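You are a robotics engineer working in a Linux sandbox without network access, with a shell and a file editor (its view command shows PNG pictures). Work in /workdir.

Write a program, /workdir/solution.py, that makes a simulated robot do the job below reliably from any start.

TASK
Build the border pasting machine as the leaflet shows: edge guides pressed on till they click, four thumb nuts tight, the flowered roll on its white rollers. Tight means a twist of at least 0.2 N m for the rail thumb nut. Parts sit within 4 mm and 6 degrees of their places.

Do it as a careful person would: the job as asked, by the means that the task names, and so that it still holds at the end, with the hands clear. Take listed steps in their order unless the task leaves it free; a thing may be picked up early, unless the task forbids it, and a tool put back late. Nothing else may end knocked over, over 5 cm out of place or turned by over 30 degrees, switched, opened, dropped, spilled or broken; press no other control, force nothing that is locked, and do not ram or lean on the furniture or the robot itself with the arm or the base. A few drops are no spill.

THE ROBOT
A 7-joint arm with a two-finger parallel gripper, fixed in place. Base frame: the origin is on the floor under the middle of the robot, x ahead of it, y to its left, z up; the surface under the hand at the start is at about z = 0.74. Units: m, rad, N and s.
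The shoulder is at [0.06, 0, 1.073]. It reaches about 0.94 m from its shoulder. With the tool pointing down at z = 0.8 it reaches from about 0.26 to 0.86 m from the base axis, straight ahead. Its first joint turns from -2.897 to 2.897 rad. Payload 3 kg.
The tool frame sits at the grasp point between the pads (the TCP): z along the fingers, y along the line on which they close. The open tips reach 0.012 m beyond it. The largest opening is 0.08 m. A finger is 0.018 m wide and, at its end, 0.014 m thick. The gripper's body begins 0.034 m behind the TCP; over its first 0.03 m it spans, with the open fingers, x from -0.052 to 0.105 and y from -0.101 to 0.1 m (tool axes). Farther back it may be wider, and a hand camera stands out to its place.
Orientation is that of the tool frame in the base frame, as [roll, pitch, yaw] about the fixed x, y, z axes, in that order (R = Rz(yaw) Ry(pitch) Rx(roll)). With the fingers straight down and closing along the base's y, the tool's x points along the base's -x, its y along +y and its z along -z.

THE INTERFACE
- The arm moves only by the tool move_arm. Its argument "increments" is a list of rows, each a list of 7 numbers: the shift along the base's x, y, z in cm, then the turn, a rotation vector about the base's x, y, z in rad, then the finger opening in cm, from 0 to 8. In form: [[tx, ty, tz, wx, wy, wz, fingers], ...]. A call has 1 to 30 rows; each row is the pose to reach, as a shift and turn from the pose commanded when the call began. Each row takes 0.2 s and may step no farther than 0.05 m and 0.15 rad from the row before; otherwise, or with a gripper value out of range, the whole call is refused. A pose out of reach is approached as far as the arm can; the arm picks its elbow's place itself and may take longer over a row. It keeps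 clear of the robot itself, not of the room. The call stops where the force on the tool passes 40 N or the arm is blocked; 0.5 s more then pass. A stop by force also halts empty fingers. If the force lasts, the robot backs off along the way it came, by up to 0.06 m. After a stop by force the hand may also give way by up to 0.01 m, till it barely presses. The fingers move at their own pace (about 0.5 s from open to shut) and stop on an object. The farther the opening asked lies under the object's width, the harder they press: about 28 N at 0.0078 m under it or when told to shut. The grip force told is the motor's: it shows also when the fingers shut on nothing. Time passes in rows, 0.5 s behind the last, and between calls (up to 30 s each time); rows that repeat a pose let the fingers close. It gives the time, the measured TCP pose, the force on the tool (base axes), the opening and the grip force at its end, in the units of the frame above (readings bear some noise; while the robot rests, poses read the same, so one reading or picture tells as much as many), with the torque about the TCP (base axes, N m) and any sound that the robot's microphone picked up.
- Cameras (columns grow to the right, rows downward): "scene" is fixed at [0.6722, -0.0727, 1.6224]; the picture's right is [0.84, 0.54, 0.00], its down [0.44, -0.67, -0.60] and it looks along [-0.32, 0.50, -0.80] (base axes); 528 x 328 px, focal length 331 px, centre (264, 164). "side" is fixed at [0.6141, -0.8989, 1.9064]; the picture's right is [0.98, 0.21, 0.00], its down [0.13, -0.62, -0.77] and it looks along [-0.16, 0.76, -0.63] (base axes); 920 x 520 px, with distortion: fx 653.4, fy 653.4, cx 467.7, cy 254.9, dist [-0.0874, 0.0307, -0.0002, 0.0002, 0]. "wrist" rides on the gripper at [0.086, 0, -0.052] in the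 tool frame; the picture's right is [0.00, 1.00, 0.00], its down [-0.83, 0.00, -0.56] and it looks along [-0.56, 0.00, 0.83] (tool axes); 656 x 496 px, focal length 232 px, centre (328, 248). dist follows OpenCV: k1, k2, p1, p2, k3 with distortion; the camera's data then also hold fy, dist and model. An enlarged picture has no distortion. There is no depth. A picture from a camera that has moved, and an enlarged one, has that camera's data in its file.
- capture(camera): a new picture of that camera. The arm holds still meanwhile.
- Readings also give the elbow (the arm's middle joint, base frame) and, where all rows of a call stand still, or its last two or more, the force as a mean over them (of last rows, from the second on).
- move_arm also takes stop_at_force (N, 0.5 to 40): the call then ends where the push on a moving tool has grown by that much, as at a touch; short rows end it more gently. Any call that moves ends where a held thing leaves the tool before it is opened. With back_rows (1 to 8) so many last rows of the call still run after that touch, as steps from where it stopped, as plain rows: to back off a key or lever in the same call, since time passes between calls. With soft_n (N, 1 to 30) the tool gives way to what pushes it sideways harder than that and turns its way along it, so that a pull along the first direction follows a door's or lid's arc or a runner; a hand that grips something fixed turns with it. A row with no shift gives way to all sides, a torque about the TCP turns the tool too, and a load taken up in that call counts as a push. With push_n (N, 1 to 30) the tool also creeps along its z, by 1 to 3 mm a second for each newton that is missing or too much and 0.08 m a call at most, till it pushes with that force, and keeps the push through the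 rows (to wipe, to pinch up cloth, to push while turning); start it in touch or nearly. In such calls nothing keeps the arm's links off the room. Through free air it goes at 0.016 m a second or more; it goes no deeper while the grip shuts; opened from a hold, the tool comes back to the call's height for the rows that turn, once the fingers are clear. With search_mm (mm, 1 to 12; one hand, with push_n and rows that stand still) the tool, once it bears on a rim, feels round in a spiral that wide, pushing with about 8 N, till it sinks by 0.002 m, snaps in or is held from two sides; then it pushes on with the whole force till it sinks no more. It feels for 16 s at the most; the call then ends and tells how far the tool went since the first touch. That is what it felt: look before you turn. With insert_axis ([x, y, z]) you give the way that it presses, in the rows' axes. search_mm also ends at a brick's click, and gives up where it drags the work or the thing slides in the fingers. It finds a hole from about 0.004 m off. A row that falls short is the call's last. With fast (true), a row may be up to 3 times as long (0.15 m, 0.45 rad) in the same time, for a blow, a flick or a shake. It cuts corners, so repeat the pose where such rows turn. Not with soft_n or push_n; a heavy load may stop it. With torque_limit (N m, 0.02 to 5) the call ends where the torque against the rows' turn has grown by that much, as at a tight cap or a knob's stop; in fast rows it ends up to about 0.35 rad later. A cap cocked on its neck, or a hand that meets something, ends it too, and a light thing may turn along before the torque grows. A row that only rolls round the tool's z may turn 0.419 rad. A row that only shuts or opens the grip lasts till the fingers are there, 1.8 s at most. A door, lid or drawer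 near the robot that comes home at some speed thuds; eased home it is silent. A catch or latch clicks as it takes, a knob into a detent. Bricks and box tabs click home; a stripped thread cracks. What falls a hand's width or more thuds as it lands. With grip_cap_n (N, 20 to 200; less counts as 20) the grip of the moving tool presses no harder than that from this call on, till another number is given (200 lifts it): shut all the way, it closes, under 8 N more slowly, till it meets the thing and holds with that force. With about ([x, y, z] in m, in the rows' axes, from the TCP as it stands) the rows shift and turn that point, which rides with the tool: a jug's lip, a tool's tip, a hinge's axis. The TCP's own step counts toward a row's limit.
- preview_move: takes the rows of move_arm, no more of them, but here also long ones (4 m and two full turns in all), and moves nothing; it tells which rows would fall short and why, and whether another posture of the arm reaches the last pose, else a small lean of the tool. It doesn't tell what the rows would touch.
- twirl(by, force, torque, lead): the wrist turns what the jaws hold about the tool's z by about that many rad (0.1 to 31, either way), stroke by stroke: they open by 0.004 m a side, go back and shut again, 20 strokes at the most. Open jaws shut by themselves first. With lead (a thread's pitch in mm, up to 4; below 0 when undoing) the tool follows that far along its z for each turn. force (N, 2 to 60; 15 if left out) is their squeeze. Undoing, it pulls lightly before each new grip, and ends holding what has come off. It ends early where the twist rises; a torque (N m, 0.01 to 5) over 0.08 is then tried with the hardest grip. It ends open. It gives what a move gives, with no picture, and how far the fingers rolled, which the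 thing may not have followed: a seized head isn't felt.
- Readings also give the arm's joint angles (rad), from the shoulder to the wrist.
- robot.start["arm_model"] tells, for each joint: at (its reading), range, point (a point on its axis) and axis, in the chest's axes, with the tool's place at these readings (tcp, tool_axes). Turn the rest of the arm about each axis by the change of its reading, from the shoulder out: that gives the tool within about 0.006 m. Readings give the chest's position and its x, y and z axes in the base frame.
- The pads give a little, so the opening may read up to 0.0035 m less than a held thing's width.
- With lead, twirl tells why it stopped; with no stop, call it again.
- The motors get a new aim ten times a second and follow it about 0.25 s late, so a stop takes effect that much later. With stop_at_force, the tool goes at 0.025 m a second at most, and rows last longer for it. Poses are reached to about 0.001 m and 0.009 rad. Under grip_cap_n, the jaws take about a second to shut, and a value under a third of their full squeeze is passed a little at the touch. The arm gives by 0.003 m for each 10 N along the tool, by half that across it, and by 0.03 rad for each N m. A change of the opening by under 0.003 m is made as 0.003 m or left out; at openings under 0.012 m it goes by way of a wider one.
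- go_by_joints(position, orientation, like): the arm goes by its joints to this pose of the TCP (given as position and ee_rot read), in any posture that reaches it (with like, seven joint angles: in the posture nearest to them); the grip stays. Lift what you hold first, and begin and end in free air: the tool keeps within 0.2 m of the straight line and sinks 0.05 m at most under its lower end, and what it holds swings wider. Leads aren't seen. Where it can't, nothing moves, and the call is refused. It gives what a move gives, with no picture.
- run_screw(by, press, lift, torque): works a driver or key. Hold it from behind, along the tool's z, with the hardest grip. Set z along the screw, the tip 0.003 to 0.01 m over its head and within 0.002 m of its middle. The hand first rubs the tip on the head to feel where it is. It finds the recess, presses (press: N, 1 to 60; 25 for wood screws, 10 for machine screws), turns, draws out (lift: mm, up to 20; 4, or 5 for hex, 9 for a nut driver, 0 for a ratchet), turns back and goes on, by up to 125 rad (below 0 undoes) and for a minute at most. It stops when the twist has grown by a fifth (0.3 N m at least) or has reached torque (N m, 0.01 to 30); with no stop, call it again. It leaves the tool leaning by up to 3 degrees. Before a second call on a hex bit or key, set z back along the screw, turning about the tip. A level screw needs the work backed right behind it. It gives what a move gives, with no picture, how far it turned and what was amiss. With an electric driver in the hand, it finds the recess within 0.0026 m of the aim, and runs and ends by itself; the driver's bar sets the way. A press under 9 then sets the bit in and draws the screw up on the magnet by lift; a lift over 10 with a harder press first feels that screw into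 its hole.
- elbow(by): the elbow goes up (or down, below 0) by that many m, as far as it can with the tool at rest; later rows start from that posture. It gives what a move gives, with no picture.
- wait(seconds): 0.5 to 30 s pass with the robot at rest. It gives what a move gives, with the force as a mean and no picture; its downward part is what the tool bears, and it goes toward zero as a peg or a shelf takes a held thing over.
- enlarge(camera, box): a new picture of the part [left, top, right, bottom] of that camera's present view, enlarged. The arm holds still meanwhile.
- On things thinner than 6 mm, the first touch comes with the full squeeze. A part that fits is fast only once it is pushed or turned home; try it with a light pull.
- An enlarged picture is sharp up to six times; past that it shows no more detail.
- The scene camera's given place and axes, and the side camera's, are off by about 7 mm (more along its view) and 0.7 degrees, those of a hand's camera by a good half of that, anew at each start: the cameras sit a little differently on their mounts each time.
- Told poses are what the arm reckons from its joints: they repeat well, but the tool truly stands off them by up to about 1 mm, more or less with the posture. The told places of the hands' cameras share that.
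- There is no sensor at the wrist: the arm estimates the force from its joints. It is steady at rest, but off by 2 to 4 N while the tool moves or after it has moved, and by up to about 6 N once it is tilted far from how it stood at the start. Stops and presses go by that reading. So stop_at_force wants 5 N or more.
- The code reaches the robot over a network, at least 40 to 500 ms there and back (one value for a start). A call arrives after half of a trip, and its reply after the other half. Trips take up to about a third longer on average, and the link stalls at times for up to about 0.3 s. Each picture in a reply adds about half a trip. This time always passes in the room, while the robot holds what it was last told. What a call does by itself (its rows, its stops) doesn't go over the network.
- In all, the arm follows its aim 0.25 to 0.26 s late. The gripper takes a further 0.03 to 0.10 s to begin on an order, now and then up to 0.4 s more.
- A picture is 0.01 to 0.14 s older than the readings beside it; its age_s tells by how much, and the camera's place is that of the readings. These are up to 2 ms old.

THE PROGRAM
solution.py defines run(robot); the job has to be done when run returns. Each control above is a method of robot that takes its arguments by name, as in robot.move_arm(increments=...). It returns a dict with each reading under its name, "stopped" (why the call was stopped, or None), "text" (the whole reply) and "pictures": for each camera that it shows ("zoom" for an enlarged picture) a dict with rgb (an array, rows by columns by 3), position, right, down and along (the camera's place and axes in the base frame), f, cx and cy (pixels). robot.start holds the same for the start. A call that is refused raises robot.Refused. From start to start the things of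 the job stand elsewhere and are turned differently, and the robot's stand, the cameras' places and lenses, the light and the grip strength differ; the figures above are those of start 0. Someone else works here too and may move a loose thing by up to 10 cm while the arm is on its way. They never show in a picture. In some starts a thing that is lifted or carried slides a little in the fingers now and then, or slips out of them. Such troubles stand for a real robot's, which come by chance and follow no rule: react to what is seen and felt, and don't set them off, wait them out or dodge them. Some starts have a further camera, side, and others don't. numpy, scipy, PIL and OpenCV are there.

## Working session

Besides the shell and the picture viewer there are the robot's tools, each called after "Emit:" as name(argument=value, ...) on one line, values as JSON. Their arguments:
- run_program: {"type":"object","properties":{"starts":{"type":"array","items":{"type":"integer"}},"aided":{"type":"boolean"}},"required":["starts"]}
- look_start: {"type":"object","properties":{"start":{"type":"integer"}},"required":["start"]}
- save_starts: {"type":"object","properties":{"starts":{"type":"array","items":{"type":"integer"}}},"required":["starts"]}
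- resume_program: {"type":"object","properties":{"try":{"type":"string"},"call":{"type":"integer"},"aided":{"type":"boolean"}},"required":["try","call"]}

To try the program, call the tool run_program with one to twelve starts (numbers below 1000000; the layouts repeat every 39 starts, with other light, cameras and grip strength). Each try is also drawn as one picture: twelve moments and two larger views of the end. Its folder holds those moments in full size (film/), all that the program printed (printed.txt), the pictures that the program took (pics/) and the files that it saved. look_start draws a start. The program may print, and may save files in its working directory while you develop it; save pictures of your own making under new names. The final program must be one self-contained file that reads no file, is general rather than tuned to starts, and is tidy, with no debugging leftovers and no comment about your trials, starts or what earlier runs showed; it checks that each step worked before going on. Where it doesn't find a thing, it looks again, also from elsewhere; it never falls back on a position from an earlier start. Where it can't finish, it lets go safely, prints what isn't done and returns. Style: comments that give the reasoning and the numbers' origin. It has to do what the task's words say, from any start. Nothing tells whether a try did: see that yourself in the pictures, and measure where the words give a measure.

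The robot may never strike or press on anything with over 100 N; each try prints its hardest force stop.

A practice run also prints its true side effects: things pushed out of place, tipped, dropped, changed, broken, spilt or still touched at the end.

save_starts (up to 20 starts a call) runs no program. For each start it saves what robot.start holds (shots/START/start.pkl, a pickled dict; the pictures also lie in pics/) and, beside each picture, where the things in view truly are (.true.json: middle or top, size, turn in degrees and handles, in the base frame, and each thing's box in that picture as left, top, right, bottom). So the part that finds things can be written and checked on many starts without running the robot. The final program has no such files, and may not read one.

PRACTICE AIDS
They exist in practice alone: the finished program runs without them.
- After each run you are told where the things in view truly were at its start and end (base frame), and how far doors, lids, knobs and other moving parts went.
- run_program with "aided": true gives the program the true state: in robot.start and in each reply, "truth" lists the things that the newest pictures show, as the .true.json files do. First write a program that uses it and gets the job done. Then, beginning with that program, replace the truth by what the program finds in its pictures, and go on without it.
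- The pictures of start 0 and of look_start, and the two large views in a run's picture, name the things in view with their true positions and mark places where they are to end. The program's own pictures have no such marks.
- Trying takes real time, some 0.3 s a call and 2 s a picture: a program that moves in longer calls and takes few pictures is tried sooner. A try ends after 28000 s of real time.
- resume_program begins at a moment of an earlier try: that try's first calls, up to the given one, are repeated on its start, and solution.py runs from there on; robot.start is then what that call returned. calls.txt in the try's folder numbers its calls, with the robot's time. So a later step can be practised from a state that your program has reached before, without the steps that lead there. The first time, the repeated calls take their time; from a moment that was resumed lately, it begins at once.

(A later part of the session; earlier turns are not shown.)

```bash
cd /workdir && cat src/70_job.py
```

```text
# ---------------------------------------------------------------- fixing parts in their seats

PINNED = {GUIDE: 1.7, NUT: 6.0}  # how far over its seat each meets its catch or its thread
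PITCH = 1.0                      # of the studs, which are M6
TIGHT = 0.2                      # N m, as the task says


class Fitter(Hands):
    """Lowers parts into their places, presses them home and screws them down."""

    def lower(self, goal, early=0.0):
        """Lower the load till it is at its goal, or `early` over it where it goes onto a pin."""
        arm, tool = self.arm, goal @ self.load.held.tool
        short = self.feel_to(shifted(tool, max(0.0, early - 4) * Z)) + max(0.0, early - 4)
        if early and short > early + 3 and self.holding():  # it stands on the pin's top
            arm.send([arm.aim] * 3, push_n=8, search_mm=3, insert_axis=[0, 0, -1])
            short = (arm.tool - tool)[2, 3]
        if not self.holding():
            raise Mislaid(self.load, 'has slipped out of the fingers')
        if short > (early + 3 if early else 6):  # it may have slid that far unseen; a rib of the floor is 8 high
            self.failed += (tool,)
            raise Trouble(f'the {self.load.kind.name} met something {short:.0f} mm over its place')

    def clicked(self):
        return any('snap' in sound or 'click' in sound for sound in self.arm.heard)

    def press(self, lowest):
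        """Press down till a click is heard. The arm gives, so each step of 2 mm adds some 5 N; it
        would stop by itself at 40 N. Its joints also give outward, which would cock the part: each
        step takes back the sideways drift, and the sideways push at 0.35 mm a newton."""
        arm, start, idle = self.arm, self.arm.tool, self.arm.force
        for _ in range(12):
            if self.clicked() or arm.force[2] > 34 or arm.tool[2, 3] < lowest:
                break
            back = ((start - arm.tool)[:3, 3] + 0.35 * (arm.force - idle)) * (1, 1, 0)
            arm.follow([shifted(arm.aim, back - 2 * Z)], stride=1.2)
        arm.follow([pose(start[:3, :3], arm.tool[:3, 3])] * 2)

    def press_on(self, part, move, goal):
        """Press an edge guide onto its peg. If it slides in the fingers first, their tips push it."""
        arm = self.arm
        self.press(goal[2, 3] + part.held.tool[2, 3] - 3)
        self.let_go(move.put.opening)
        self.back_off()
        if not self.clicked():
            tips = pose(arm.aim[:3, :3], goal[:3, 3] + (part.kind.half[2] + TIP) * Z)
            arm.set_opening(0)
            self.feel_to(tips)
            self.press(tips[2, 3] - 2)
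            self.back_off()
        if not self.clicked():
            raise Mislaid(part, 'did not click')

    def screw_on(self, part, move, goal):
        """Run a nut down its stud and tighten it. It takes 38 rad, of which one call does 17."""
        arm, twist = self.arm, 0.0
        self.let_go(move.put.opening)
        for count in range(5):
            arm.note(arm.robot.twirl(by=31, lead=PITCH, torque=TIGHT + 0.05))
            arm.aim, arm.opening = arm.tool, arm.width
            twist = self.tighten() if arm.stopped or count >= 2 else 0.0
            if twist >= TIGHT:
                break
        part.pose = goal
        self.back_off()
        if twist < TIGHT:
            raise Mislaid(part, f'took a twist of only {twist:.2f} N m')

    def tighten(self):
        """Turn the nut between the fingers with the hardest grip; gives the twist that it took.
        The pads bite best once in every 30 degrees, so they go round by more than that. The twist
        counts from what the open hand reads as it turns, which is the friction of its own joints."""
        arm, opening = self.arm, self.arm.opening

        def twists(count):
            for _ in range(count):
                arm.send([arm.aim @ pose(spin(0.04 * Z))])
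                yield arm.twist

        arm.follow([arm.aim @ pose(spin(min(0, 0.9 - arm.joints[6]) * Z))])  # room for the last joint
        idle = np.mean([*twists(5)])
        arm.set_opening(0)
        most = max(twists(16))
        arm.set_opening(opening)
        return most - idle


# ---------------------------------------------------------------- the job

STUDS = np.array([(x, y, WALL_TOP) for x in (-STUD_X, STUD_X) for y in (-STUD_Y, STUD_Y)])
WALL_GRIPS = [grip.or_turned(Z, (0, 180), grip.tool[:3, 3])  # between the slots, where no part is in the way
              for grip in pinches([(x, y, WALL_TOP) for x in (2, -67, 97) for y in (-STUD_Y, STUD_Y)], 10, (13,), (0,))]
FARTHEST = 790.0  # from the shoulder; pointing straight down, the tool reaches 800


class Job(Fitter):
    def in_frame(self, point):
        return np.all(np.abs(apply(inv(self.frame), point)[:2]) < (HALF_LENGTH, WALL_OUT + 5))

    def way_nearer(self):
        """A free slide of the frame that brings all its studs 15 mm within reach, if they aren't in reach."""
        studs = apply(self.frame, STUDS)
        excess = self.distance_out(studs).max() - FARTHEST
        inward = self.arm.azimuth(studs[self.distance_out(studs).argmax()]) + np.pi
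        things = [*self.fixtures[1:], *self.boards.items(), *((part.kind.shape, part.pose) for part in self.loose())]
        foot = apply(self.frame, border(HALF_LENGTH, 80, 5))
        for turn in np.array([0, 20, -20, 40, -40, 55, -55]) * DEG if excess > 0 else ():
            slide = toward(inward + turn) * (excess + 15) / np.cos(turn)
            if all(gaps(foot + share * slide, things).min() > 2 for share in (0.25, 0.5, 0.75, 1)):
                return slide
        return None

    def draw_frame_near(self):
        """A nut can only be turned from straight above, so the frame is drawn up by a wall if need be."""
        arm, things, slide, self.daring = self.arm, self.things(), self.way_nearer(), 0.0
        holds = [self.hold((FRAME, self.frame), self.frame @ tool, grip.width, (4, 2.5), things)
                 for grip in WALL_GRIPS for tool in grip.comings] if slide is not None else []
        for hold in sorted(filter(None, holds), key=lambda hold: hold.cost + self.distance_out(hold.tool[:3, 3]) / 200)[:1]:
            on_frame, arm.opening = inv(self.frame) @ hold.tool, hold.opening
            self.come_over(lambda: self.frame @ on_frame @ pose(None, -HOVER * Z), self.check_frame)
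            if self.reach_in(self.frame @ on_frame):
                arm.set_opening(0)
                start = arm.tool
                arm.follow([shifted(arm.aim, slide)] * 2, stride=3)
                self.frame = shifted(self.frame, arm.tool[:3, 3] - start[:3, 3])
                arm.set_opening(hold.opening)
            self.back_off()
            self.find_frame_again()

    def choose(self, kind, seat):
        """The part that is easiest to bring to a seat, or else one that is in its way, and that
        part's next move. One that is in the hand or has fallen into the frame goes first."""
        if self.load and (self.load.kind is not kind or self.load.held.given_up):
            return self.load, self.aside()
        parts = [self.load] if self.load else self.loose(kind)
        parts = [part for part in parts if self.in_frame(part.pose[:3, 3])] or parts
        for self.daring in (0.0, 0.8, 1.6):
            for depth in range(len(kind.halts) + 1):
                plans = [(part, move) for part in parts for move in [self.plan(part, seat, depth)] if move]
                if plans:
                    return min(plans, key=lambda plan: plan[1].cost)
            for plan in filter(None, map(self.make_way, () if self.load else parts)):
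                return plan
        if self.load:
            return self.load, self.aside()
        for self.daring in (0.0, 0.8):
            for plan in filter(None, map(self.plan_shove, parts)):
                return plan
        raise Trouble(f'no {kind.name} was found that the fingers can get at')

    def aside(self):
        """A move that sets the load down on an open spot, or else where it came from."""
        for self.daring in (0.0, 1.6):
            move = self.plan_aside(self.load) or self.plan_back(self.load)
            if move:
                return move
        raise Trouble(f'there is no room to set the {self.load.kind.name} down')

    def carry(self, part, move):
        """Carry out a move. Tells whether the part has come to its seat."""
        goal, early = move.place @ move.stance, 0 if move.halt else PINNED.get(part.kind, 0)
        off = part.pose[:3, 3] - goal[:3, 3]
        on_pin = early and self.load is None and np.linalg.norm(off[:2]) < 3 and off[2] < early + 3
        if self.load is None:
            self.grasp(part, move, self.reach_for(part, move))
        if not on_pin:  # pulling at one that is would lift the whole frame
            self.arm.heard = []
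            goal = self.bring_over(part, move)
            self.lower(goal, early)
        if early:
            (self.press_on if part.kind is GUIDE else self.screw_on)(part, move, goal)
            return True
        if move.onward and move.halt.rolls:
            self.catch(part, move)
            return self.carry(part, move.onward)
        self.let_go(move.put.opening)
        self.back_off()
        if move.halt:
            part.pose = part.kind.squared(move.place @ move.halt.rest)
            self.find_again(part)
        return move.halt is None

    def check_seat(self, part, seat):
        """Measure a part against its seat; the limits leave room for the measurement's own error."""
        kind, part.pose = part.kind, self.frame @ seat
        views = self.close_views(part, 60)
        self.fit_frame(views, 0.7)
        goal = self.frame @ seat
        part.pose, quality = fit(kind.shape, kind.colour, goal, views, 4, shift=2, turn=0.03, others=self.things(part)[1:])
        off = difference(part.pose, goal)
        free = X if kind is RAIL else kind.axis  # a rail's sides mirror the frame, but its studs let it roll no way
        if free is not None:
            off[3:] = np.cross(off[3:], goal[:3, :3] @ free)
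        if quality < SEEN - 0.08 or np.linalg.norm(off[:3]) > 3.2 or np.linalg.norm(off[3:]) > 4.5 * DEG:
            raise Mislaid(part, 'is not in its place')
        part.seat = seat

    def get_clear(self):
        """Draw the hand back along its fingers, or lift its load, till it is free to travel."""
        arm = self.arm
        arm.aim = arm.tool
        if self.load and not self.holding():
            self.let_go(arm.width + 20)
        if self.load:
            self.lift()
        elif not self.clear(arm.tool, self.things(), 13):
            self.back_off()

    def recover(self, trouble):
        """Get free, and look for the part that was lost track of."""
        load, lost = self.load, trouble.part if isinstance(trouble, Mislaid) else None
        self.get_clear()
        if self.load:
            self.load.held.troubles += 1
            self.load.held.imprint = None  # it may have been taken at a wrong pose
        elif lost or load:
            self.find_again(lost or load)

    def build_in(self, kind, seat):
        """Go on till a part of this kind is in this seat. A trouble leads to a new look and plan,
        and every third one to a look round the whole bench."""
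        trouble, troubles, looks = None, 0, [0, 60, -60]
        for _ in range(20):
            try:
                if trouble:
                    trouble, last = None, trouble
                    self.recover(last)
                if self.top is None:
                    self.take_stock()
                while self.load is None and looks and (self.missing(kind) or troubles >= 3):
                    troubles = 0
                    self.look_round(looks.pop(0))
                if self.load is None:
                    self.draw_frame_near()
                part, move = self.choose(kind, seat)
                if move.grip is None:
                    self.shove(part, move)
                elif self.carry(part, move):
                    return self.check_seat(part, seat)
            except Trouble as new:
                trouble, troubles = new, troubles + 1
                print(f'{kind.name}: {trouble}')
                if troubles > 5:
                    break
        raise Trouble(f'the {kind.name} could not be built in')

    def stand_clear(self):
        """Leave the hand empty and well over everything."""
        for _ in range(3):
            try:
                self.get_clear()
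                if self.load:
                    self.load.held.troubles += 2
                    self.carry(self.load, self.aside())
            except Trouble as trouble:
                print(f'Clearing the hand: {trouble}')
        if self.load:  # with no open spot to be had, it is lowered onto what lies under it
            self.feel_to(shifted(self.arm.aim, (BENCH - self.arm.aim[2, 3]) * Z))
            self.let_go(self.arm.width + 8)
            self.back_off()
        self.arm.follow([shifted(self.arm.aim, max(0, BENCH + TALLEST - self.arm.aim[2, 3]) * Z)])


def run(robot):
    job, todo = Job(robot), list(STEPS)
    try:
        while todo:
            job.build_in(*todo[0])
            todo.pop(0)
        print('The machine is built.')
    except (Trouble, robot.Refused) as trouble:
        print(f'Stopped: {trouble}. Not built in:', ', '.join(kind.name for kind, _ in todo))
    try:
        job.stand_clear()
    except (Trouble, robot.Refused) as trouble:
        print(f'The hand could not be taken clear: {trouble}')
```

```bash
cd /workdir && cat src/28_kinds.py src/45_stock.py
```

```text
# ---------------------------------------------------------------- kinds of parts

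TIP = 12.0                          # the fingers' reach beyond the TCP
DOWN = np.diag([1.0, -1.0, -1.0])   # the tool pointing down, its camera toward +x
ON_SIDE = spin(Y * np.pi / 2)       # lays a part's z along x
ON_BACK = spin(X * np.pi / 2)       # lays a part's z along y


def turns_about(axis, degrees):
    return [pose(spin(axis * angle * DEG)) for angle in degrees]


def combined(first, second):
    return [a @ b for a in first for b in second]


def level(z, rot=None):
    return pose(rot, z * Z)


END_FOR_END = turns_about(Z, (0, 180))
EITHER_WAY_UP = combined(END_FOR_END, turns_about(X, (0, 180)))
ROLLING = combined(END_FOR_END, turns_about(X, range(-30, 31, 5)))
SPINNING = turns_about(Z, range(0, 360, 10))
ANY_AXIS = [pose(spin(Z * 2.4 * k) @ spin(Y * np.arccos(1 - k / 20))) for k in range(41)]  # 32 deg apart


class Grip:
    """The tool's pose in a part's axes, the width between the pads, and how second-rate it is.
    `comings` are the poses from which the closing fingers bring the part into this grip."""

    def __init__(self, tool, width, cost):
        self.tool, self.width, self.cost, self.comings = tool, width, cost, tool[None]
        self.imprint, self.troubles = None, 0  # these are kept for the grip that the hand has

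    @property
    def given_up(self):
        """After two troubles a part is set down, to be looked at and taken anew."""
        return self.troubles >= 2

    def or_turned(self, axis, degrees, about):
        """The fingers square a part that lies askew by these angles about a point."""
        self.comings = pose(None, about) @ np.array(turns_about(axis, degrees)) @ pose(None, -about) @ self.tool
        return self


def pinches(places, width, depths, leans=(0, 8, -8, 16, -16, 25, -25), about=np.eye(4)):
    """Grips from above that close along y, then turned by `about`; the first place and depth are
    the best. A depth is how far the tips reach past the place, a lean lowers the camera's side."""
    grips = []
    for (i, place), (j, depth), lean in itertools.product(enumerate(places), enumerate(depths), leans):
        rot = spin(Y * lean * DEG) @ DOWN
        grips.append(Grip(about @ pose(rot, place + (depth - TIP) * rot[:, 2]), width,
                          0.7 * i + j + abs(lean - leans[0]) / 10))
    return grips


class Halt:
    """A way to set a part down halfway. It is let go in one of the (cost, pose) stances over a
    place and falls into its `rest`. The places are in the frame's axes; with none, any spot will do."""

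    def __init__(self, rest, stances, places=(), rolls=False):
        self.rest, self.stances, self.places, self.rolls = rest, stances, places, rolls


def on_the_flat(shape, rot=np.eye(3), leans=(0,), rolls=False):
    """Set down on a level spot, leaning by angles from which it rights itself."""
    corners = np.vstack([corners for corners, _ in shape.solids])
    stances = [(lean / 4, level(-(corners @ tilted[2]).min(), tilted))
               for lean in leans for tilted in [spin(Y * lean * DEG) @ rot]]
    return Halt(stances[0][1], stances, rolls=rolls)


def in_a_wide_slot():
    """The hand can't turn a flat wiper right up: its body would be in the bench. But a wide slot
    takes the wiper's edge at a slant, 5 deep, and stands it up when it is let go."""
    stances = [(lean / 4, pose(tilted, (0, 1.5, WALL_TOP - 5) + 13 * tilted[:, 2]))
               for lean in (20, 25, 30, 35, 40) for tilted in [spin(X * lean * DEG)]]
    places = [flat(x, 0, 0, yaw * DEG) for x, width, bottom in SLOTS if width > 5 and bottom > 40 for yaw in (90, -90)]
    return Halt(level(WALL_TOP - 10), stances, places)


class Kind:
    """`sights` pairs the patterns by which a part is found with its poses over a pattern's place.
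    `twins` are the turns that leave it as it was, and `axis` is the one about which it is round.
    It is built in with one of its `grips`; `turning_grips` bring it to its `halts`, of which the
    first is the nearest to its seat. `guesses` are the turns to try when it is looked at closely.
    Where its neighbours keep the fingers up, it may be let go in its slots, `drops` over its seat."""

    def __init__(self, name, count, shape, colour, sights, twins, grips, axis=None,
                 turning_grips=(), halts=None, guesses=(np.eye(4),), drops=(0,)):
        self.name, self.count, self.shape, self.colour, self.sights = name, count, shape, colour, sights
        self.twins, self.axis, self.guesses = np.array(twins), axis, guesses
        self.grips, self.turning_grips, self.halts = grips, list(turning_grips), halts or [on_the_flat(shape)]
        self.seatings = [(0.4 * drop, level(drop)) for drop in drops]
        self.skin = shape.skin(4.0)
        self.half = np.abs(self.skin).max(0)

    def righted(self, where):
        """A small part that is within the pictures' error of standing upright does so."""
        if self.axis is Z and angle_between(where[:3, 2], Z) < 8 * DEG:
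            return pose(swing(where[:3, 2], Z) @ where[:3, :3], where[:3, 3])
        return where

    def squared(self, where):
        """The pose of a round part, spun so that its y is level."""
        if self.axis is None:
            return where
        where = self.righted(where)
        axis = where[:3, :3] @ self.axis
        across = np.cross(Z, axis)
        if np.linalg.norm(across) < np.sin(3 * DEG):
            return where
        turn = np.arctan2(np.cross(where[:3, 1], across) @ axis, where[:3, 1] @ across)
        return where @ pose(spin(self.axis * turn))


def oblong(colour, inner, outer, z):
    return Pattern(colour, patch((-inner[0], inner[0]), (-inner[1], inner[1]), z, 3), border(*outer, z))


def rings(radii, z):
    return np.vstack([radius * Shape.spokes(Z, 24) + z * Z for radius in radii])


def banded(z):
    """The roll's pale middle between its two dark bands; its axis lies at this height."""
    def arcs(xs):
        return [(x, y, z + up) for x in xs for y, up in [(0, 24), (-7, 24), (7, 24), (-14, 20), (14, 20)]]
    return Pattern('white', np.array(arcs(range(-32, 33, 4))),
                   np.vstack([arcs([-39, -38, 38, 39] * 3), border(58, 42, z)]))


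def along(*stations):
    return [station * X for station in stations]


def askew(places, width):
    """Grips across a round part's z, at all angles to it."""
    return [grip for lean in range(-120, 121, 10) if lean for grip in pinches(places, width, (6, 3.5, 1.5), (lean,))]


def by_the_ends(width):
    """Grips along a round part's z, also with the fingers' edges alone."""
    return pinches(along(0, 4, -4, 8, -8), width, (5, 2.5, 0.5, -1.5), (0,), pose(ON_BACK))


PASTE = Kind('paste roller', 1, roller_shape(21.9, 56, 63), 'red',
             [(oblong('red', (52, 17), (68, 31), 36), [level(36), level(26)])],
             ROLLING, pinches(along(0, 15, -15), 43.8, (12, 9, 6)), X)
PRESS = Kind('press roller', 1, roller_shape(10, 63), 'black',
             [(oblong('black', (59, 6), (70, 17), 22), [level(24), level(14)])],
             ROLLING, pinches(along(0, 15, -15), 20, (8, 6, 4.5)), X, drops=(0, 2, 4, 6))
IDLER = Kind('white roller', 2, roller_shape(8, 63), 'white',
             [(oblong('white', (59, 4), (82, 15), 21), [level(22), level(12)])],
             ROLLING, pinches(along(0, 15, -15), 16, (8, 6, 4.5)), X, drops=(0, 2, 4, 6))
ROLL = Kind('flowered roll', 1, roll_shape(), 'white',
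            [(banded(33), [level(33)]), (banded(25), [level(25)])],
            ROLLING, pinches(along(0, 10, -10), 50, (12, 9, 6)), X, pinches(along(22, -22, 32, -32), 50, (9, 6)))
RAIL = Kind('rail', 2, rail_shape(), 'white',
            [(oblong('white', (124, 4), (136, 14), 23), [level(20), level(10)])],
            EITHER_WAY_UP, pinches(along(28, 36, 45), 16, (3, 2), (0, 8, -8, 16)))
TROUGH = Kind('trough', 1, trough_shape(), 'white',
              [(oblong('white', (56, 44), (75, 63), 24), [level(20), level(14)])],
              END_FOR_END, pinches([(x, y, 12.5) for x in (10, 22, 0, 34) for y in (49.5, -49.5)], 3, (13, 10)))
WIPER = Kind('wiper', 1, wiper_shape(), 'yellow',
             [(oblong('yellow', (74, 1), (92, 14), 25), [level(24), level(15)]),
              (oblong('yellow', (74, 10), (88, 20), 11), [level(9, ON_BACK)])],
             EITHER_WAY_UP, [grip.or_turned(X, range(-30, 31, 10), 9 * Z)
                             for grip in pinches([13 * Z + x * X for x in (0, 15, -15, 30, -30)], 3.8, (12, 9, 6.5))],
             turning_grips=pinches(along(0, 15, -15, 30, -30, 45, -45, 58, -58), 26, (5, 3.5, 2, 0.5),
                                   (0, 4, -4, 10, -10), pose(ON_BACK)),
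             halts=[in_a_wide_slot(), on_the_flat(wiper_shape(), ON_BACK)],
             guesses=turns_about(X, range(0, 180, 30)), drops=(0, 2, 4, 6))
GUIDE = Kind('edge guide', 2, guide_shape(), 'blue',
             [(oblong('blue', (10, 4), (21, 15), 13), [level(13, ON_SIDE)])],
             SPINNING, pinches([14 * Z], 15, (16, 13), (0,)), Z, askew([4 * Z, 0 * Z, 10 * Z, -10 * Z], 15) + by_the_ends(28),
             [on_the_flat(guide_shape(), leans=(0, 5, 10, 15)),  # it topples at 28 degrees
              on_the_flat(guide_shape(), ON_SIDE, rolls=True)], ANY_AXIS)
NUT = Kind('thumb nut', 4, nut_shape(), 'brass',
           [(Pattern('brass', rings((6, 8, 10), 16), rings((19, 22), 16), period=0), [level(13)])],
           SPINNING, pinches([2 * Z], 25.5, (7, 5), (0,)), Z, askew([2 * Z], 25.5) + by_the_ends(14),
           [on_the_flat(nut_shape(), leans=(0, 5, 10, 15, 20)),  # it stays aslant from 38 degrees
            on_the_flat(nut_shape(), ON_SIDE, rolls=True)], ANY_AXIS)
KINDS = [TROUGH, RAIL, IDLER, PASTE, PRESS, ROLL, WIPER, GUIDE, NUT]  # look-alikes: the larger first

# Where parts lie on their boards, which tells how the boards lie: kind, x, y and heading.
HOMES = [(ROLLER_BOARD, [(kind, x, -56, np.pi / 2)
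                         for kind, (x, _) in zip((PASTE, PRESS, IDLER, IDLER), CRADLES)]),
         (RAIL_BOARD, [(RAIL, 0, -66.6, 0), (RAIL, 0, -23.4, 0)])]

# The leaflet's steps: each part's pose in the frame's axes. Rollers lie in their slots on axles of
# radius 4; the roll, of radius 25, lies on the white rollers, of radius 8 and 42 apart.
ACROSS = np.pi / 2
STEPS = [(TROUGH, flat(52, 0, FLOOR + 12.5, ACROSS)),
         (PASTE, flat(SLOTS[3][0], 0, SLOTS[3][2] + 4, ACROSS)),
         (WIPER, flat(SLOTS[4][0], 0, SLOTS[4][2] + 13, ACROSS)),
         (PRESS, flat(SLOTS[2][0], 0, SLOTS[2][2] + 4, ACROSS)),
         *((IDLER, flat(x, 0, bottom + 4, ACROSS)) for x, _, bottom in (SLOTS[1], SLOTS[0])),
         *((GUIDE, flat(BAR_X, y, BAR_TOP + 14, 0)) for y in (-PEG_Y, PEG_Y)),
         *((RAIL, flat(0, y, WALL_TOP + 4, 0)) for y in (-STUD_Y, STUD_Y)),
         *((NUT, flat(x, y, WALL_TOP + 8 + 7, 0)) for x in (-STUD_X, STUD_X) for y in (-STUD_Y, STUD_Y)),
         (ROLL, flat(-67, 0, SLOTS[0][2] + 4 + np.sqrt(33 ** 2 - 21 ** 2), ACROSS))]


# ---------------------------------------------------------------- finding the parts

SEEN = 0.58  # a right fit has a quality of 0.7 and more, a wrong one 0.5 and less
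WELL_SEEN = 0.72  # short of this, a shadow's edge may have passed for a part's
FRAME_SEEN = 0.45  # the frame's edges are green on green, and parts hide many of them


def nearest(views, point, count):
    showing = [view for view in views if view.shows(point, 10)]
    return sorted(showing, key=lambda view: np.linalg.norm(view.eye - point))[:count]


def best_fit(shape, colour, guesses, views, reach, **options):
    return max((fit(shape, colour, guess, views, reach, **options) for guess in guesses),
               key=lambda found: found[1], default=(None, 0.0))


def centred(views, colour, point, radius):
    """The point at which the rays to the middle of the colour round a point meet."""
    for _ in range(5):
        normal, push = 0.02 * np.eye(3), 0.02 * point
        for view in views:
            disc = view.project(point) + rings(np.linspace(0.2, 1, 6), 0)[:, :2] * radius * view.f / view.depth(point)
            weights = view.sample(view.likeness(colour), disc[None])[0] * np.linalg.norm(disc - disc.mean(0), axis=1)
            ray = view.ray(np.average(disc, axis=0, weights=weights + 1e-3))
            across = np.eye(3) - np.outer(ray, ray)
            normal, push = normal + across, push + across @ view.eye
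        point = np.linalg.solve(normal, push)
    return point


def recognise(kind, where, views, others):
    """The pose of a part that lies about there, from close views, and the fit's quality."""
    guesses = [where @ turn for turn in kind.guesses]
    if kind.half.max() < 20:
        middle = centred(views, kind.colour, where[:3, 3], 1.3 * kind.half.max())
        guesses += [pose(guess[:3, :3], middle) for guess in guesses]
    else:  # far pictures tell a height least well
        guesses += [shifted(guess, up * Z) for guess in guesses for up in (-7, 7)]
    where, _ = best_fit(kind.shape, kind.colour, guesses, views, 6, shift=8, turn=0.5, others=others)
    return fit(kind.shape, kind.colour, where, views, 2, others=others)


def blobs(mask, least):
    """The connected areas of a mask that have at least so many cells."""
    labels, count = ndimage.label(mask)
    return [labels == k for k in range(1, count + 1) if (labels == k).sum() >= least]


def bench_top(views, middle):
    """The rectangle that holds all of the bench's paint: its pose and half sides."""
    grid = level_grid(middle, (900, 900), 5)
    paint = ndimage.binary_opening(mosaic(views, 'bench', grid, BENCH) > 0.5, iterations=2)
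    centre, sides, degrees = cv2.minAreaRect(np.float32(grid[np.any(blobs(paint, 300), axis=0)]))
    return flat(*centre, BENCH, degrees * DEG), np.array(sides) / 2


def heaps(views, area, half):
    """Mounds over pale areas that are larger than any part. The heap of cloth is 115 high, and its
    sides rise by 1.5 in 1."""
    grid = level_grid(area, half, 4)
    pale = ndimage.binary_closing(mosaic(views, 'cloth', grid, BENCH + 10) > 0.4, iterations=2)
    for blob in blobs(ndimage.binary_opening(pale, np.ones((7, 7))), 1500):
        height = np.minimum(1.5 * 4 * ndimage.distance_transform_edt(np.pad(blob, 1))[1:-1, 1:-1], 115)
        rims = [(cv2.approxPolyDP(cv2.convexHull(np.float32(grid[blob & (height >= z)])), 4, True), z)
                for z in (0, 0.9 * height.max())]
        yield Shape().solid([(x, y, BENCH + z) for rim, z in rims for x, y in rim[:, 0]])


def board_guesses(homes, parts):
    return [flat(*part.pose[:2, 3], BENCH, heading(part.pose[:3, 0])) @ turn @ inv(flat(x, y, 0, yaw))
            for kind, x, y, yaw in homes for part in parts if part.kind is kind for turn in END_FOR_END]


class Survey(Bench):
    """Finds the frame, the parts and what else stands on the bench."""

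    def find_frame(self):
        """Its place to a centimetre or two. The scene camera tells where to look first."""
        shoulder, ahead = self.arm.points[0], self.arm.azimuth(self.arm.tool[:3, 3])
        scene = View(self.arm.robot.start['pictures']['scene'])
        places = [where[:3, 3] for _, where in FRAME_PATTERN.search([scene], pose(None, shoulder), (850, 850), 0.4)]
        for place in places[:2] + [shoulder + 550 * toward(ahead + turn * DEG) for turn in (0, 40, -40, 80, -80)]:
            view = self.overview(*place[:2])
            for _, where in FRAME_PATTERN.search([view], pose(None, place), (250, 250), 0.5) if view else ():
                return where, view
        raise Trouble('the frame was not found')

    def overviews(self, middle, aside=0.0):
        """Overlapping pictures of the bench to both sides of a point."""
        places = [(-110, y, 0) for y in (130, 380)] + [(130, y, 0) for y in (380, 130, -130, -380)]
        places += [(-110, y, 0) for y in (-380, -130)]
        places = apply(flat(*middle, self.arm.azimuth(middle)), np.array(places) + aside)
        return [view for view in (self.overview(x, y) for x, y, _ in places) if view]

    def stand_frame(self, guess, views):
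        """The frame looks much the same from both ends; its slots tell which is which."""
        where = FRAME_PATTERN.search(views, guess, (60, 60), -1)[0][1]
        views = nearest(views, where[:3, 3], 3)
        ends = [fit(FRAME, 'green', where @ turn, views, 14, **UPRIGHT)[0] for turn in END_FOR_END]
        self.frame, _ = best_fit(FRAME, 'green', ends, views, 6, **UPRIGHT)

    def calibrate(self, views):
        """Learn the camera's mount from the frame, seen from four sides, and from the pads."""
        middle = apply(self.frame, (0, 0, 45))
        close = [self.view(middle, [250], (150, 150, 40), [turn], (slant, 30, 45))
                 for turn, slant in [(-90, 42), (0, 5), (90, 42), (180, 15)]]
        close = [view for view in close if view]
        self.overview(*(middle - 200 * toward(self.arm.azimuth(middle)))[:2])  # the bench behind the pads
        pads = self.camera.picture(apply(self.arm.tool, corners_round(np.zeros(3), (12, 58, 14))))
        self.frame = self.camera.learn_mount(close + views[:1], self.frame, pads, self.arm.tool)
        for view in views + close:
            view.camera = view.told @ self.camera.mount
        return close

    def take_stock(self):
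        guess, view = self.find_frame()
        views = [view, *self.overviews(guess[:3, 3])]
        self.camera.learn_tint(views, apply(guess, np.vstack([border(150, 105, 0), border(180, 135, 0)])))
        self.stand_frame(guess, views)
        self.find_leaflet(views)
        views += self.calibrate(views)
        self.find_leaflet(views)
        self.top = bench_top(self.screened(views), self.frame)
        self.list_parts(views)

    def find_leaflet(self, views):
        self.furniture = [(BENCH_SLAB, np.eye(4))]
        for _, where in LEAFLET_PATTERN.search(views, self.frame, (600, 600), 0.35)[:1]:
            self.furniture.append((LEAFLET, fit(LEAFLET, 'white', where, views, 20, **UPRIGHT)[0]))

    def screens(self):
        return [*self.furniture[1:], (FRAME, self.frame)]

    def screened(self, views):
        """The views, told what the leaflet and the frame hide in them."""
        for view in views:
            view.uncovered(self.screens())
        return views

    def look_round(self, aside=0.0):
        """Find the frame and all loose things anew."""
        views = self.overviews(self.frame[:3, 3], aside)
        self.follow_frame(views)
        self.list_parts(self.screened(views))

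    def follow_frame(self, views):
        """Find the frame where it may have been moved to; it isn't turned end for end by that."""
        places = [where for _, where in FRAME_PATTERN.search(views, self.frame, (140, 140), 0)[:2]]
        guesses = [where @ turn for where in places for turn in END_FOR_END
                   if (where @ turn)[:3, 0] @ self.frame[:3, 0] > 0]
        found = [fit(FRAME, 'green', guess, nearest(views, guess[:3, 3], 3), 14, **UPRIGHT)[0] for guess in guesses]
        where, quality = best_fit(FRAME, 'green', [self.frame, *found], nearest(views, self.frame[:3, 3], 4), 5, **UPRIGHT)
        if quality > FRAME_SEEN:
            self.frame = where

    def missing(self, kind):
        return kind.count - sum(part.kind is kind for part in self.parts)

    def loose(self, kind=None):
        return [part for part in self.parts if part.seat is None and kind in (None, part.kind)]

    def possible(self, kind, where):
        """Whether a part can be there: within the arm's 940 mm, and neither in the ground nor in
        the leaflet, whose margin looks like a long, pale part."""
        skin, leaflet = apply(where, kind.skin), self.furniture[1:]
        return (self.distance_out(where[:3, 3]) < 940 and (skin[:, 2] - self.ground(skin)).min() > -6
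                and np.median(gaps(skin, leaflet, 40)) > (25 if kind.colour == 'white' else 0))

    def sightings(self, kind, views, area, half):
        """Parts of a kind that the views show where no known part lies, the likeliest first."""
        places = [(score, place, rests) for pattern, rests in kind.sights
                  for score, place in pattern.search(views, area, half, 0.3)]
        found = []
        for score, place, rests in sorted(places, key=lambda sighting: -sighting[0]):
            guesses = [place @ rest for rest in rests]
            middle = guesses[0][:3, 3]
            if (len(found) < kind.count + 3 and self.possible(kind, guesses[0])
                    and not any(part.covers(middle) for part in self.loose() + found)):
                where, quality = best_fit(kind.shape, kind.colour, guesses, nearest(views, middle, 4), 7,
                                          shift=5, turn=0.1, others=self.screens())
                found.append(Part(kind, where, score + quality))
        return sorted(found, key=lambda part: -part.score)

    def fit_board(self, board, guesses, views, **beliefs):
        others = [thing for thing in self.things()[1:] if thing[0] not in self.boards]
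        where, quality = best_fit(board, 'tan', guesses, views, 8, others=others, **beliefs)
        if quality > SEEN:
            self.boards[board] = standing(where)

    def list_parts(self, views):
        self.parts, spares = [part for part in self.parts if part.seat is not None], []
        self.heaps = list(heaps(views, *self.top))
        for kind in filter(self.missing, KINDS):
            found, wanted = self.sightings(kind, views, self.top[0], self.top[1] + 10), self.missing(kind)
            self.parts += found[:wanted]
            spares += found[wanted:]
        for board, homes in HOMES:
            last = [self.boards[board]] if board in self.boards else []
            self.fit_board(board, board_guesses(homes, self.loose()) + last, views, **UPRIGHT)
        for part in sorted(self.loose(), key=lambda part: self.arm.azimuth(part.pose[:3, 3])):
            self.confirm(part)
        self.admit(spares)

    def admit(self, sighted):
        """Take in those of the sighted parts that are still missing and stand a close look."""
        for part in sighted:
            if self.missing(part.kind) and not self.doubles(part, part.pose):
                self.parts.append(part)
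                self.confirm(part)

    def doubles(self, part, where):
        """Whether another part of the same kind is known to lie there."""
        return any(other is not part and other.kind is part.kind
                   and np.linalg.norm(self.place_of(other)[:3, 3] - where[:3, 3]) < 9 for other in self.parts)

    def confirm(self, part):
        """Measure a loose part from close by, or strike it off where it isn't there."""
        kind, views = part.kind, self.close_views(part)
        others = around(part.pose[:3, 3], 200, self.things(part)[1:])
        where, quality = recognise(kind, part.pose, views, others) if views else (part.pose, 0)
        if quality > SEEN and self.possible(kind, where) and not self.doubles(part, where):
            part.pose = kind.squared(where)
        else:
            self.parts.remove(part)

    def find_again(self, part):
        """Look for a part where it was, and then round about there."""
        kind, last = part.kind, part.pose[:3, 3]
        self.confirm(part)
        if self.missing(kind):
            views = [self.view(np.r_[last[:2], BENCH], [330, 430], (190, 190, 0), turns)
                     for turns in [(-50, -20, 0), (50, 80, 20)]]
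            views = self.screened([view for view in views if view])
            self.admit(self.sightings(kind, views, pose(None, last), (170, 170)))
```

```bash
cd /workdir && cat src/30_arm.py src/35_camera.py src/40_bench.py
```

```text
# ---------------------------------------------------------------- the hand and the arm
# The hand's outline was measured in pictures of it; it agrees with the sizes that are given.


def fingers_shape(opening):
    shape = Shape()
    levels = [(9, 14.5, TIP), (9, 14.5, -6), (10.5, 25.5, -24), (10.5, 25.5, -34)]  # x, thickness, z
    for side, part in itertools.product((-1, 1), (levels[:2], levels[1:])):
        shape.solid([(x * k, side * (opening / 2 + y), z)
                     for x, thickness, z in part for k in (-1, 1) for y in (0, thickness)])
    return shape


def slab(outline, half):
    return [(x, y, -behind) for x, behind in outline for y in (-half, half)]


PALM = Shape().solid(slab([(-17, 34), (17, 34), (28, 95), (28, 110), (-28, 110), (-28, 95)], 101))
FITTINGS = (Shape().solid(slab([(96, 50), (110, 70), (90, 83), (76, 63)], 12))   # camera
            .solid(slab([(28, 90), (80, 68), (84, 78), (32, 100)], 8))           # its stalk
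            .block((-52, -20), (-18, 18), (-82, -45))                            # plug
            .turned([(48, -260), (48, -110)]))                                   # wrist
BODY_SKIN = np.vstack([PALM.skin(7.0), FITTINGS.skin(7.0)])
FINGER_SKIN = fingers_shape(20.0).skin(3.0)


@functools.cache
def hand_skin(opening):
    """Points on the hand, and the room that each must keep: the fingertips are placed to about a
    millimetre, while the body, which is known less well, swings with each error of angle."""
    fingers = FINGER_SKIN + np.outer(np.sign(FINGER_SKIN[:, 1]) * (opening - 20) / 2, Y)
    return (np.vstack([fingers, BODY_SKIN]),
            np.r_[np.where(fingers[:, 2] > -10, 1.0, 1.5), np.full(len(BODY_SKIN), 4.0)])


def tilt_and_yaw(tool):
    """The tool's lean from straight down (a rotation vector) and its camera side's heading."""
    lean = swing(-Z, tool[:3, 2])
    return Rotation.from_matrix(lean).as_rotvec(), heading(lean.T @ tool[:3, 0])


def leaning(tilt, yaw, at):
    return pose(spin(tilt) @ spin(Z * yaw) @ DOWN, at)


class Arm:
    """The robot's last readings, its reach and its moves."""

    def __init__(self, robot):
        self.robot, self.heard = robot, []
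        self.note(robot.start)
        self.aim, self.opening = self.tool, 80.0  # what was commanded last; rows count from it
        model = robot.start['arm_model']
        chest = pose(np.array(robot.start['chest axes']).T, np.array(robot.start['chest position']) * 1000)
        self.points = apply(chest, np.array(model['point']) * 1000)
        self.axes = unit(np.array(model['axis']) @ chest[:3, :3].T)
        self.zero, self.zero_tool = self.joints, self.tool
        self.limits = np.array(model['range']).T
        # Short of a stretched elbow and a straight or flipped wrist, where the arm can't be steered.
        self.limits[0, 3], self.limits[:, 4], self.limits[0, 5] = 0.55, (-1.47, 1.47), 0.1
        self.crosses = np.cross(np.eye(3), self.axes[:, None])

    def note(self, reply):
        self.tool = pose(Rotation.from_euler('xyz', reply['ee_rot']).as_matrix(),
                         np.array(reply['position']) * 1000)
        self.width = reply['gripper_width'] * 1000
        self.force, self.twist = np.array(reply['contact_force']), reply['moment'][2]
        self.joints = np.array(reply['joint angles'])
        self.stopped, self.text = reply['stopped'], reply['text']
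        self.heard += [line for line in self.text.splitlines() if line.startswith('heard')]
        return reply

    def azimuth(self, point):
        return heading(point - self.points[0])

    def chain(self, joints):
        """The joints' points and axes, and the tool's pose."""
        turns = (joints - self.zero)[:, None, None]
        turns = np.eye(3) + np.sin(turns) * self.crosses + (1 - np.cos(turns)) * self.crosses @ self.crosses
        moved, points, axes = np.eye(4), [], []
        for point, axis, turn in zip(self.points, self.axes, turns):
            points.append(apply(moved, point))
            axes.append(moved[:3, :3] @ axis)
            moved = moved @ pose(turn, point - turn @ point)
        return np.array(points), np.array(axes), moved @ self.zero_tool

    def posture(self, tool):
        """Joint angles for a pose with the elbow straight up, or None where it is out of reach."""
        azimuth = self.azimuth(tool[:3, 3] - 200 * tool[:3, 2])
        joints = np.array([azimuth, 0.4, 0, 1.7, 0, 1.0, wrap(azimuth - tilt_and_yaw(tool)[1] + np.pi)])
        scale, used = np.r_[1, 1, 1, 300, 300, 300], [0, 1, 3, 4, 5, 6]
        for _ in range(20):
            points, axes, reached = self.chain(joints)
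            miss = difference(tool, reached) * scale
            if np.linalg.norm(miss) < 0.5:
                low, high = self.limits
                joints[6] = wrap(joints[6] - (low[6] + high[6]) / 2) + (low[6] + high[6]) / 2
                return joints if np.all((joints > low) & (joints < high)) else None
            slope = (np.c_[np.cross(axes, reached[:3, 3] - points), axes] * scale)[used]
            step = np.linalg.solve(slope @ slope.T + 100 * np.eye(6), slope @ miss)
            joints[used] += step / max(1, np.abs(step).max() / 0.5)
        return None

    def forearm(self, joints):
        """Middles of balls of 85 mm radius that hold the forearm and the wrist."""
        points = self.chain(joints)[0]
        return points[3] + np.outer(np.linspace(0.2, 1, 5), points[4] - points[3])

    def sweep(self, start, end, roll, stride):
        """Poses from one to another, turning the way round that the last joint allows; it has to
        roll by about so much."""
        (tilt_a, yaw_a), (tilt_b, yaw_b) = tilt_and_yaw(start), tilt_and_yaw(end)
        turn = wrap(self.azimuth(end[:3, 3]) - self.azimuth(start[:3, 3])) - roll
        turn += wrap(yaw_b - yaw_a - turn)
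        shift = end[:3, 3] - start[:3, 3]
        count = int(max(np.linalg.norm(shift) / stride, np.linalg.norm([*(tilt_b - tilt_a), turn]) / 0.1)) + 1
        return [leaning(tilt_a + k * (tilt_b - tilt_a), yaw_a + k * turn, start[:3, 3] + k * shift)
                for k in np.linspace(0, 1, count + 1)]

    def follow(self, way, stride=30.0, turn=0.11, **options):
        """Go through poses, by `stride` and `turn` a row at most. Tells whether the arm got through."""
        rows = []
        for a, b in zip([self.aim, *way], way):
            step = difference(b, a)
            count = int(max(np.linalg.norm(step[:3]) / stride, np.linalg.norm(step[3:]) / turn)) + 1
            rows += [nudged(a, step * (k + 1) / count) for k in range(count)]
        while rows:
            # A turn is given from the call's start, so a call keeps well under a half turn.
            now = list(itertools.takewhile(lambda row: np.linalg.norm(difference(row, self.aim)[3:]) < 2.3, rows[:30]))
            if not self.send(now, **options):
                return False
            rows = rows[len(now):]
        return True

    def send(self, rows, **options):
        steps = [difference(row, self.aim) for row in rows]
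        self.note(self.robot.move_arm(increments=[
            [float(v) for v in (*step[:3] / 10, *step[3:], self.opening / 10)] for step in steps], **options))
        giving = 0.5 * np.linalg.norm(self.force)  # a push holds the arm back by so many mm
        through = not self.stopped and np.linalg.norm(difference(rows[-1], self.tool)[:3]) < 10 + giving
        self.aim = rows[-1] if through and 'push_n' not in options else self.tool
        return through

    def right_elbow(self, may_rise):
        """Many turns of the wrist let the elbow sink to one side. And as the upper arm passes the
        upright, the first and third joints can swing round against each other, up to their stops.
        They are turned back high over everything, since the tool strays and sinks by 50 meanwhile."""
        if abs(self.joints[2]) > 1:
            self.note(self.robot.elbow(by=0.3))
        if abs(self.joints[2]) > 1.5 and may_rise:
            azimuth = self.azimuth(self.tool[:3, 3])
            high = leaning(0 * Z, azimuth + np.pi, self.points[0] + 520 * toward(azimuth) + 20 * Z)
            self.follow([shifted(self.aim, (high - self.aim)[2, 3] * Z)])
            self.follow([pose(self.aim[:3, :3], high[:3, 3])])
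            with contextlib.suppress(self.robot.Refused):  # then it works on as it stands
                self.note(self.robot.go_by_joints(
                    position=(high[:3, 3] / 1000).tolist(), like=self.posture(high).tolist(),
                    orientation=Rotation.from_matrix(high[:3, :3]).as_euler('xyz').tolist()))
                self.aim = high

    def rest(self):
        """Let the free arm come to rest. Its joints stick, so that it stands off the commanded
        pose by up to 0.7 mm either way; only a larger gap shows that the aim is off."""
        self.note(self.robot.wait(seconds=0.5))
        gap, sticking = difference(self.tool, self.aim), np.repeat([0.7, 0.004], 3)
        self.aim = nudged(self.aim, gap - 0.8 * np.clip(gap, -sticking, sticking))

    def set_opening(self, opening):
        self.opening = float(np.clip(opening, 0, 80))
        self.send([self.aim] * 3)


# ---------------------------------------------------------------- the hand's camera

def pads_shape():
    """The edges of the black pads that the camera sees with the fingers wide open."""
    shape = Shape(0.5)
    for k in (-1, 1):
        shape.line((9.1, 49.55 * k, -4.5), (9.1, 49.55 * k, 8.5), X, 0.01 * k * Y - X)
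        shape.line((8.3, 43 * k, 10.15), (8.3, 48.5 * k, 10.15), X, 0.01 * Z - X)
        shape.line((9.1, 43 * k, -5.65), (9.1, 48 * k, -5.65), X, -Z)
        shape.line((-9, 43 * k, -5.5), (-9, 48 * k, -5.5), -Z, Z - 0.01 * X)
    return shape


class Camera:
    """Takes the pictures, and learns how the camera truly sits on the hand and how it tints."""

    def __init__(self, arm):
        self.arm = arm
        self.lens = View(arm.robot.start['pictures']['wrist'])
        self.seat = inv(arm.tool) @ self.lens.told
        self.mount, self.balance = np.eye(4), np.ones(3)

    def picture(self, points):
        """A picture from where the hand is, enlarged as far as it still holds these points."""
        lens = self.lens
        self.arm.rest()
        lens.camera = self.arm.tool @ self.seat @ self.mount
        pixels = np.clip(lens.project(points), 0, lens.size)
        size = lens.size * np.clip((np.ptp(pixels, axis=0) / lens.size).max(), 1 / 6, 1)
        corner = np.clip((pixels.min(0) + pixels.max(0) - size) / 2, 0, lens.size - size)
        reply = self.arm.robot.enlarge(camera='wrist', box=[int(v) for v in (*corner, *(corner + size))])
        view = View(reply['pictures']['zoom'], self.balance)
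        # The place told with a picture drifts against the arm's readings as the hand turns.
        view.told, view.camera = self.arm.tool @ self.seat, lens.camera
        view.screens = [(fingers_shape(self.arm.width), self.arm.tool), (PALM, self.arm.tool)]
        return view

    def viewpoint(self, target, distance, side, slant):
        """The tool's pose that sees a target from a heading, `slant` off the vertical. The target
        lies 22 degrees off the tool's z, in the middle of what the fingers leave free."""
        rot = spin(Z * side) @ spin(Y * (slant - 22 * DEG)) @ DOWN
        eye = target + distance * (np.sin(slant) * toward(side) + np.cos(slant) * Z)
        return pose(rot, eye - rot @ self.seat[:3, 3])

    def learn_tint(self, views, points):
        """Balance the colours on points of which most lie on the bare bench."""
        rgb = np.vstack([view.sample(view.rgb, view.project(points[view.shows(points)])[None])[0]
                         for view in views if view.shows(points).any()]) + 1
        ratios = rgb / rgb[:, 1:2] / (BENCH_RGB / BENCH_RGB[1])
        gain = 1 / np.median(ratios[np.all(np.abs(ratios - 1) < 0.2, axis=1)], axis=0)
        self.balance = self.balance * gain
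        for view in views:
            view.tint(gain)

    def learn_mount(self, views, frame, pads_view, tool):
        """Find the mount with which the pads lie on the tool and views of the frame from all
        sides agree; gives the frame's pose. The frame alone tells it well enough for the pads to
        be found, and these then fix the camera's place against the fingers."""
        def samples(shape, colour, where, view, reach, **beliefs):
            for span in (reach, 3):
                where, quality = fit(shape, colour, where, [view], span, **beliefs)
            edges = Edges(view, shape, colour, where, 1, ())
            return [(view, apply(inv(where), edges.world), edges)] if quality > SEEN else []

        def offsets(found, where, mount):
            for view, points, edges in found:
                view.camera = view.told @ mount
                off = ((view.project(apply(where, points)) - edges.pixels) * edges.across).sum(1)
                yield off / np.median(edges.scale) / np.sqrt(len(off))

        def misses(guess, pads):
            mount, where = nudged(np.eye(4), guess[:6]), nudged(frame, guess[6:])
            # Each in its expected error: the mount's given one, the arm's own in a view of the
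            # frame, that of the pads' edges, and that of a frame standing flat on the bench.
            return np.r_[guess[:6] / np.repeat([4, 0.008], 3), np.hstack([*offsets(sides, where, mount)]) / 0.2,
                         np.hstack([[], *offsets(pads, tool, mount)]) / 0.01,
                         where[2, 3] - BENCH, where[:2, 2] / 0.002]

        def solve(pads):
            guess = least_squares(misses, np.zeros(12), x_scale=np.tile(np.repeat([1, 0.002], 3), 2), args=[pads]).x
            self.mount = nudged(np.eye(4), guess[:6])
            return nudged(frame, guess[6:])

        sides = [found for view in views for found in samples(FRAME, 'green', frame, view, 14)]
        if len(sides) < 3:
            raise Trouble('the frame could not be measured')
        solve([])
        pads_view.camera, pads_view.screens = pads_view.told @ self.mount, []
        return solve(samples(pads_shape(), 'black', tool, pads_view, 4, shift=2, turn=1e-3))


# ---------------------------------------------------------------- the bench and ways over it

UPRIGHT = {'shift': (30, 30, 0.15), 'turn': (0.001, 0.001, 1)}  # beliefs for what stands flat
NUDGED = {'shift': (3, 3, 0.15), 'turn': (0.001, 0.001, 0.015)}   # and for what is known to stand there
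TALLEST = 270.0  # the leaflet's height


def standing(where):
    return flat(*where[:2, 3], BENCH, heading(where[:3, 0]))


def corners_round(middle, half, yaw=0.0):
    return middle + np.array(list(itertools.product(*((-h, h) for h in half)))) @ spin(Z * yaw).T


def gaps(points, things, most=20.0):
    """How far each point is from the nearest of these (shape, pose), up to `most`."""
    found = np.full(len(points), float(most))
    for shape, where in things:
        found = np.minimum(found, shape.distance((points - where[:3, 3]) @ where[:3, :3], most))
    return found


def room(tool, opening, things, most=20.0, every=1):
    """How much more room the hand has at a pose than it must keep."""
    points, margins = (values[::every] for values in hand_skin(round(opening)))
    return (gaps(apply(tool, points), things, most + margins.max()) - margins).min()


def around(point, radius, things):
    return [thing for thing in things if gaps(point[None], [thing], radius)[0] < radius]


class Part:
    def __init__(self, kind, where, score=0.0):
        self.kind, self.pose, self.score = kind, where, score
        self.held = None  # the grip that the hand has on it
        self.laid_by = None  # in a plan, the tool's pose that has just laid it on its side
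        self.seat = None  # its pose in the frame's axes, once it is built in

    def covers(self, point):
        """Whether a point lies in, over or under the part."""
        plumb = apply(inv(self.pose), point + np.outer(np.arange(-30, 31, 3), Z))
        return np.all(np.abs(plumb) < self.kind.half + 3, axis=1).any()


class Bench:
    """What stands where, and how the hand gets about between it."""

    def __init__(self, robot):
        self.arm = Arm(robot)
        self.camera = Camera(self.arm)
        self.frame = self.top = None
        self.furniture = [(BENCH_SLAB, flat(0, 0, TALLEST, 0))]  # till it is known what stands there
        self.heaps, self.boards, self.parts = [], {}, []
        self.load = None  # the part in the hand
        self.daring = 0.0  # by how much the hand may cut into the room that it keeps as a rule

    @property
    def fixtures(self):
        """The heaps' outlines are rough and err on the large side, so daring takes most off them."""
        return [*self.furniture, *((heap, level(-10 * self.daring)) for heap in self.heaps)]

    def place_of(self, part):
        if part is self.load:
            return self.arm.tool @ inv(part.held.tool)
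        return part.pose if part.seat is None else self.frame @ part.seat

    def things(self, but=None):
        found = [*self.fixtures, *self.boards.items(),
                 *((part.kind.shape, self.place_of(part)) for part in self.parts if part not in (but, self.load))]
        return found if self.frame is None else [*found, (FRAME, self.frame)]

    def ground(self, points):
        """The height of the bench, or of a board on it, under these points."""
        inside = np.c_[points[:, :2], np.full(len(points), BENCH + BOARD_TOP / 2)]
        return BENCH + BOARD_TOP * (gaps(inside, self.boards.items(), 1) < 0)

    def distance_out(self, points):
        return np.linalg.norm((points - self.arm.points[0])[..., :2], axis=-1)

    def reachable(self, tool):
        """Whether a pose may be planned on: each joint keeps 0.07 for the corrections that follow."""
        joints = self.arm.posture(tool)
        return (joints is not None and np.abs(joints - self.arm.limits).min() > 0.07
                and gaps(self.arm.forearm(joints), self.fixtures, 90).min() > 85)

    def in_sight(self, tool, target, things):
        sight = np.linspace(target, apply(tool, self.camera.seat[:3, 3]), 60)[3:]
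        return gaps(sight, things, 5).min() > 1

    def clear(self, tool, things, margin):
        """Whether the hand and its load pass everything by a margin."""
        load = self.load
        if load and gaps(apply(tool @ inv(load.held.tool), load.kind.skin), things, margin).min() < margin:
            return False
        return room(tool, self.arm.width + 2 if load else self.arm.opening, things, margin) >= margin

    def travel(self, goal):
        """Go up, across and down, no higher than it takes to pass everything by 12 mm."""
        arm, things = self.arm, self.things()
        arm.right_elbow(may_rise=self.load is None or self.load.held.troubles)
        start = arm.aim
        for height in min(start[2, 3], goal[2, 3]) + np.array([0, 20, 40, 65, 95, 130, 180, 240, 310]):
            ends = [shifted(end, Z * max(0, height - end[2, 3])) for end in (start, goal)]
            joints = arm.posture(ends[1])
            if joints is None:
                continue
            way = arm.sweep(*ends, joints[6] - arm.joints[6], 25)
            if all(self.clear(tool, things, 12) for tool in way):
                # A repeated pose keeps the arm, which lags, from cutting a corner.
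                if not arm.follow([way[0], *way, way[-1], goal, goal], stride=40 if self.load is None else 26):
                    raise Trouble(f'the arm was held up on its way ({arm.stopped})')
                return
        raise Trouble('no clear way was found')

    def picture(self, points):
        view = self.camera.picture(points)
        if self.load:
            view.screens.append((self.load.kind.shape, self.place_of(self.load)))
        return view

    def view(self, target, distances, half, turns=(0,), slants=(15, 25, 35, 45), but=None):
        """A picture of the box round a target, from the first viewpoint that is free and from which
        nothing `but` one part hides it. Turns and slants are in degrees; the turns count from the
        side that faces the robot."""
        facing = self.arm.azimuth(target) + np.pi
        for distance, turn, slant in itertools.product(distances, turns, slants):
            tool = self.camera.viewpoint(target, distance, facing + turn * DEG, slant * DEG)
            if (self.clear(tool, self.things(), 15) and self.reachable(tool)
                    and (but is None or self.in_sight(tool, target, self.things(but)))):
                try:
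                    self.travel(tool)
                except Trouble as trouble:
                    print(f'No picture: {trouble}')
                    break
                return self.picture(corners_round(target, half, facing))
        return None

    def overview(self, x, y):
        return self.view(np.array([x, y, BENCH]), [430], (230, 290, 0))

    def close_views(self, part, margin=10):
        """Pictures of a part from two sides, the nearer side first. A long part is seen from
        either side of its length, since its edges tell nothing of its height otherwise."""
        where, size = self.place_of(part), np.linalg.norm(part.kind.half)
        middle, length = where[:3, 3], 0
        if size > 30:
            length = wrap(2 * (heading(where[:3, 0]) - self.arm.azimuth(middle))) / 2 / DEG
        sides = sorted(length + np.array([(-40, -75, -110, -140, -10), (40, 75, 110, 140, 10)]),
                       key=lambda turns: abs(turns[0] * DEG + self.arm.joints[6]))
        distances, half = np.array([140, 190, 270]) + size, (size + margin, size + margin, 0)
        views = [self.view(middle, distances, half, turns, (35, 22, 45, 8), part) for turns in sides]
        return [view for view in views if view]
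```

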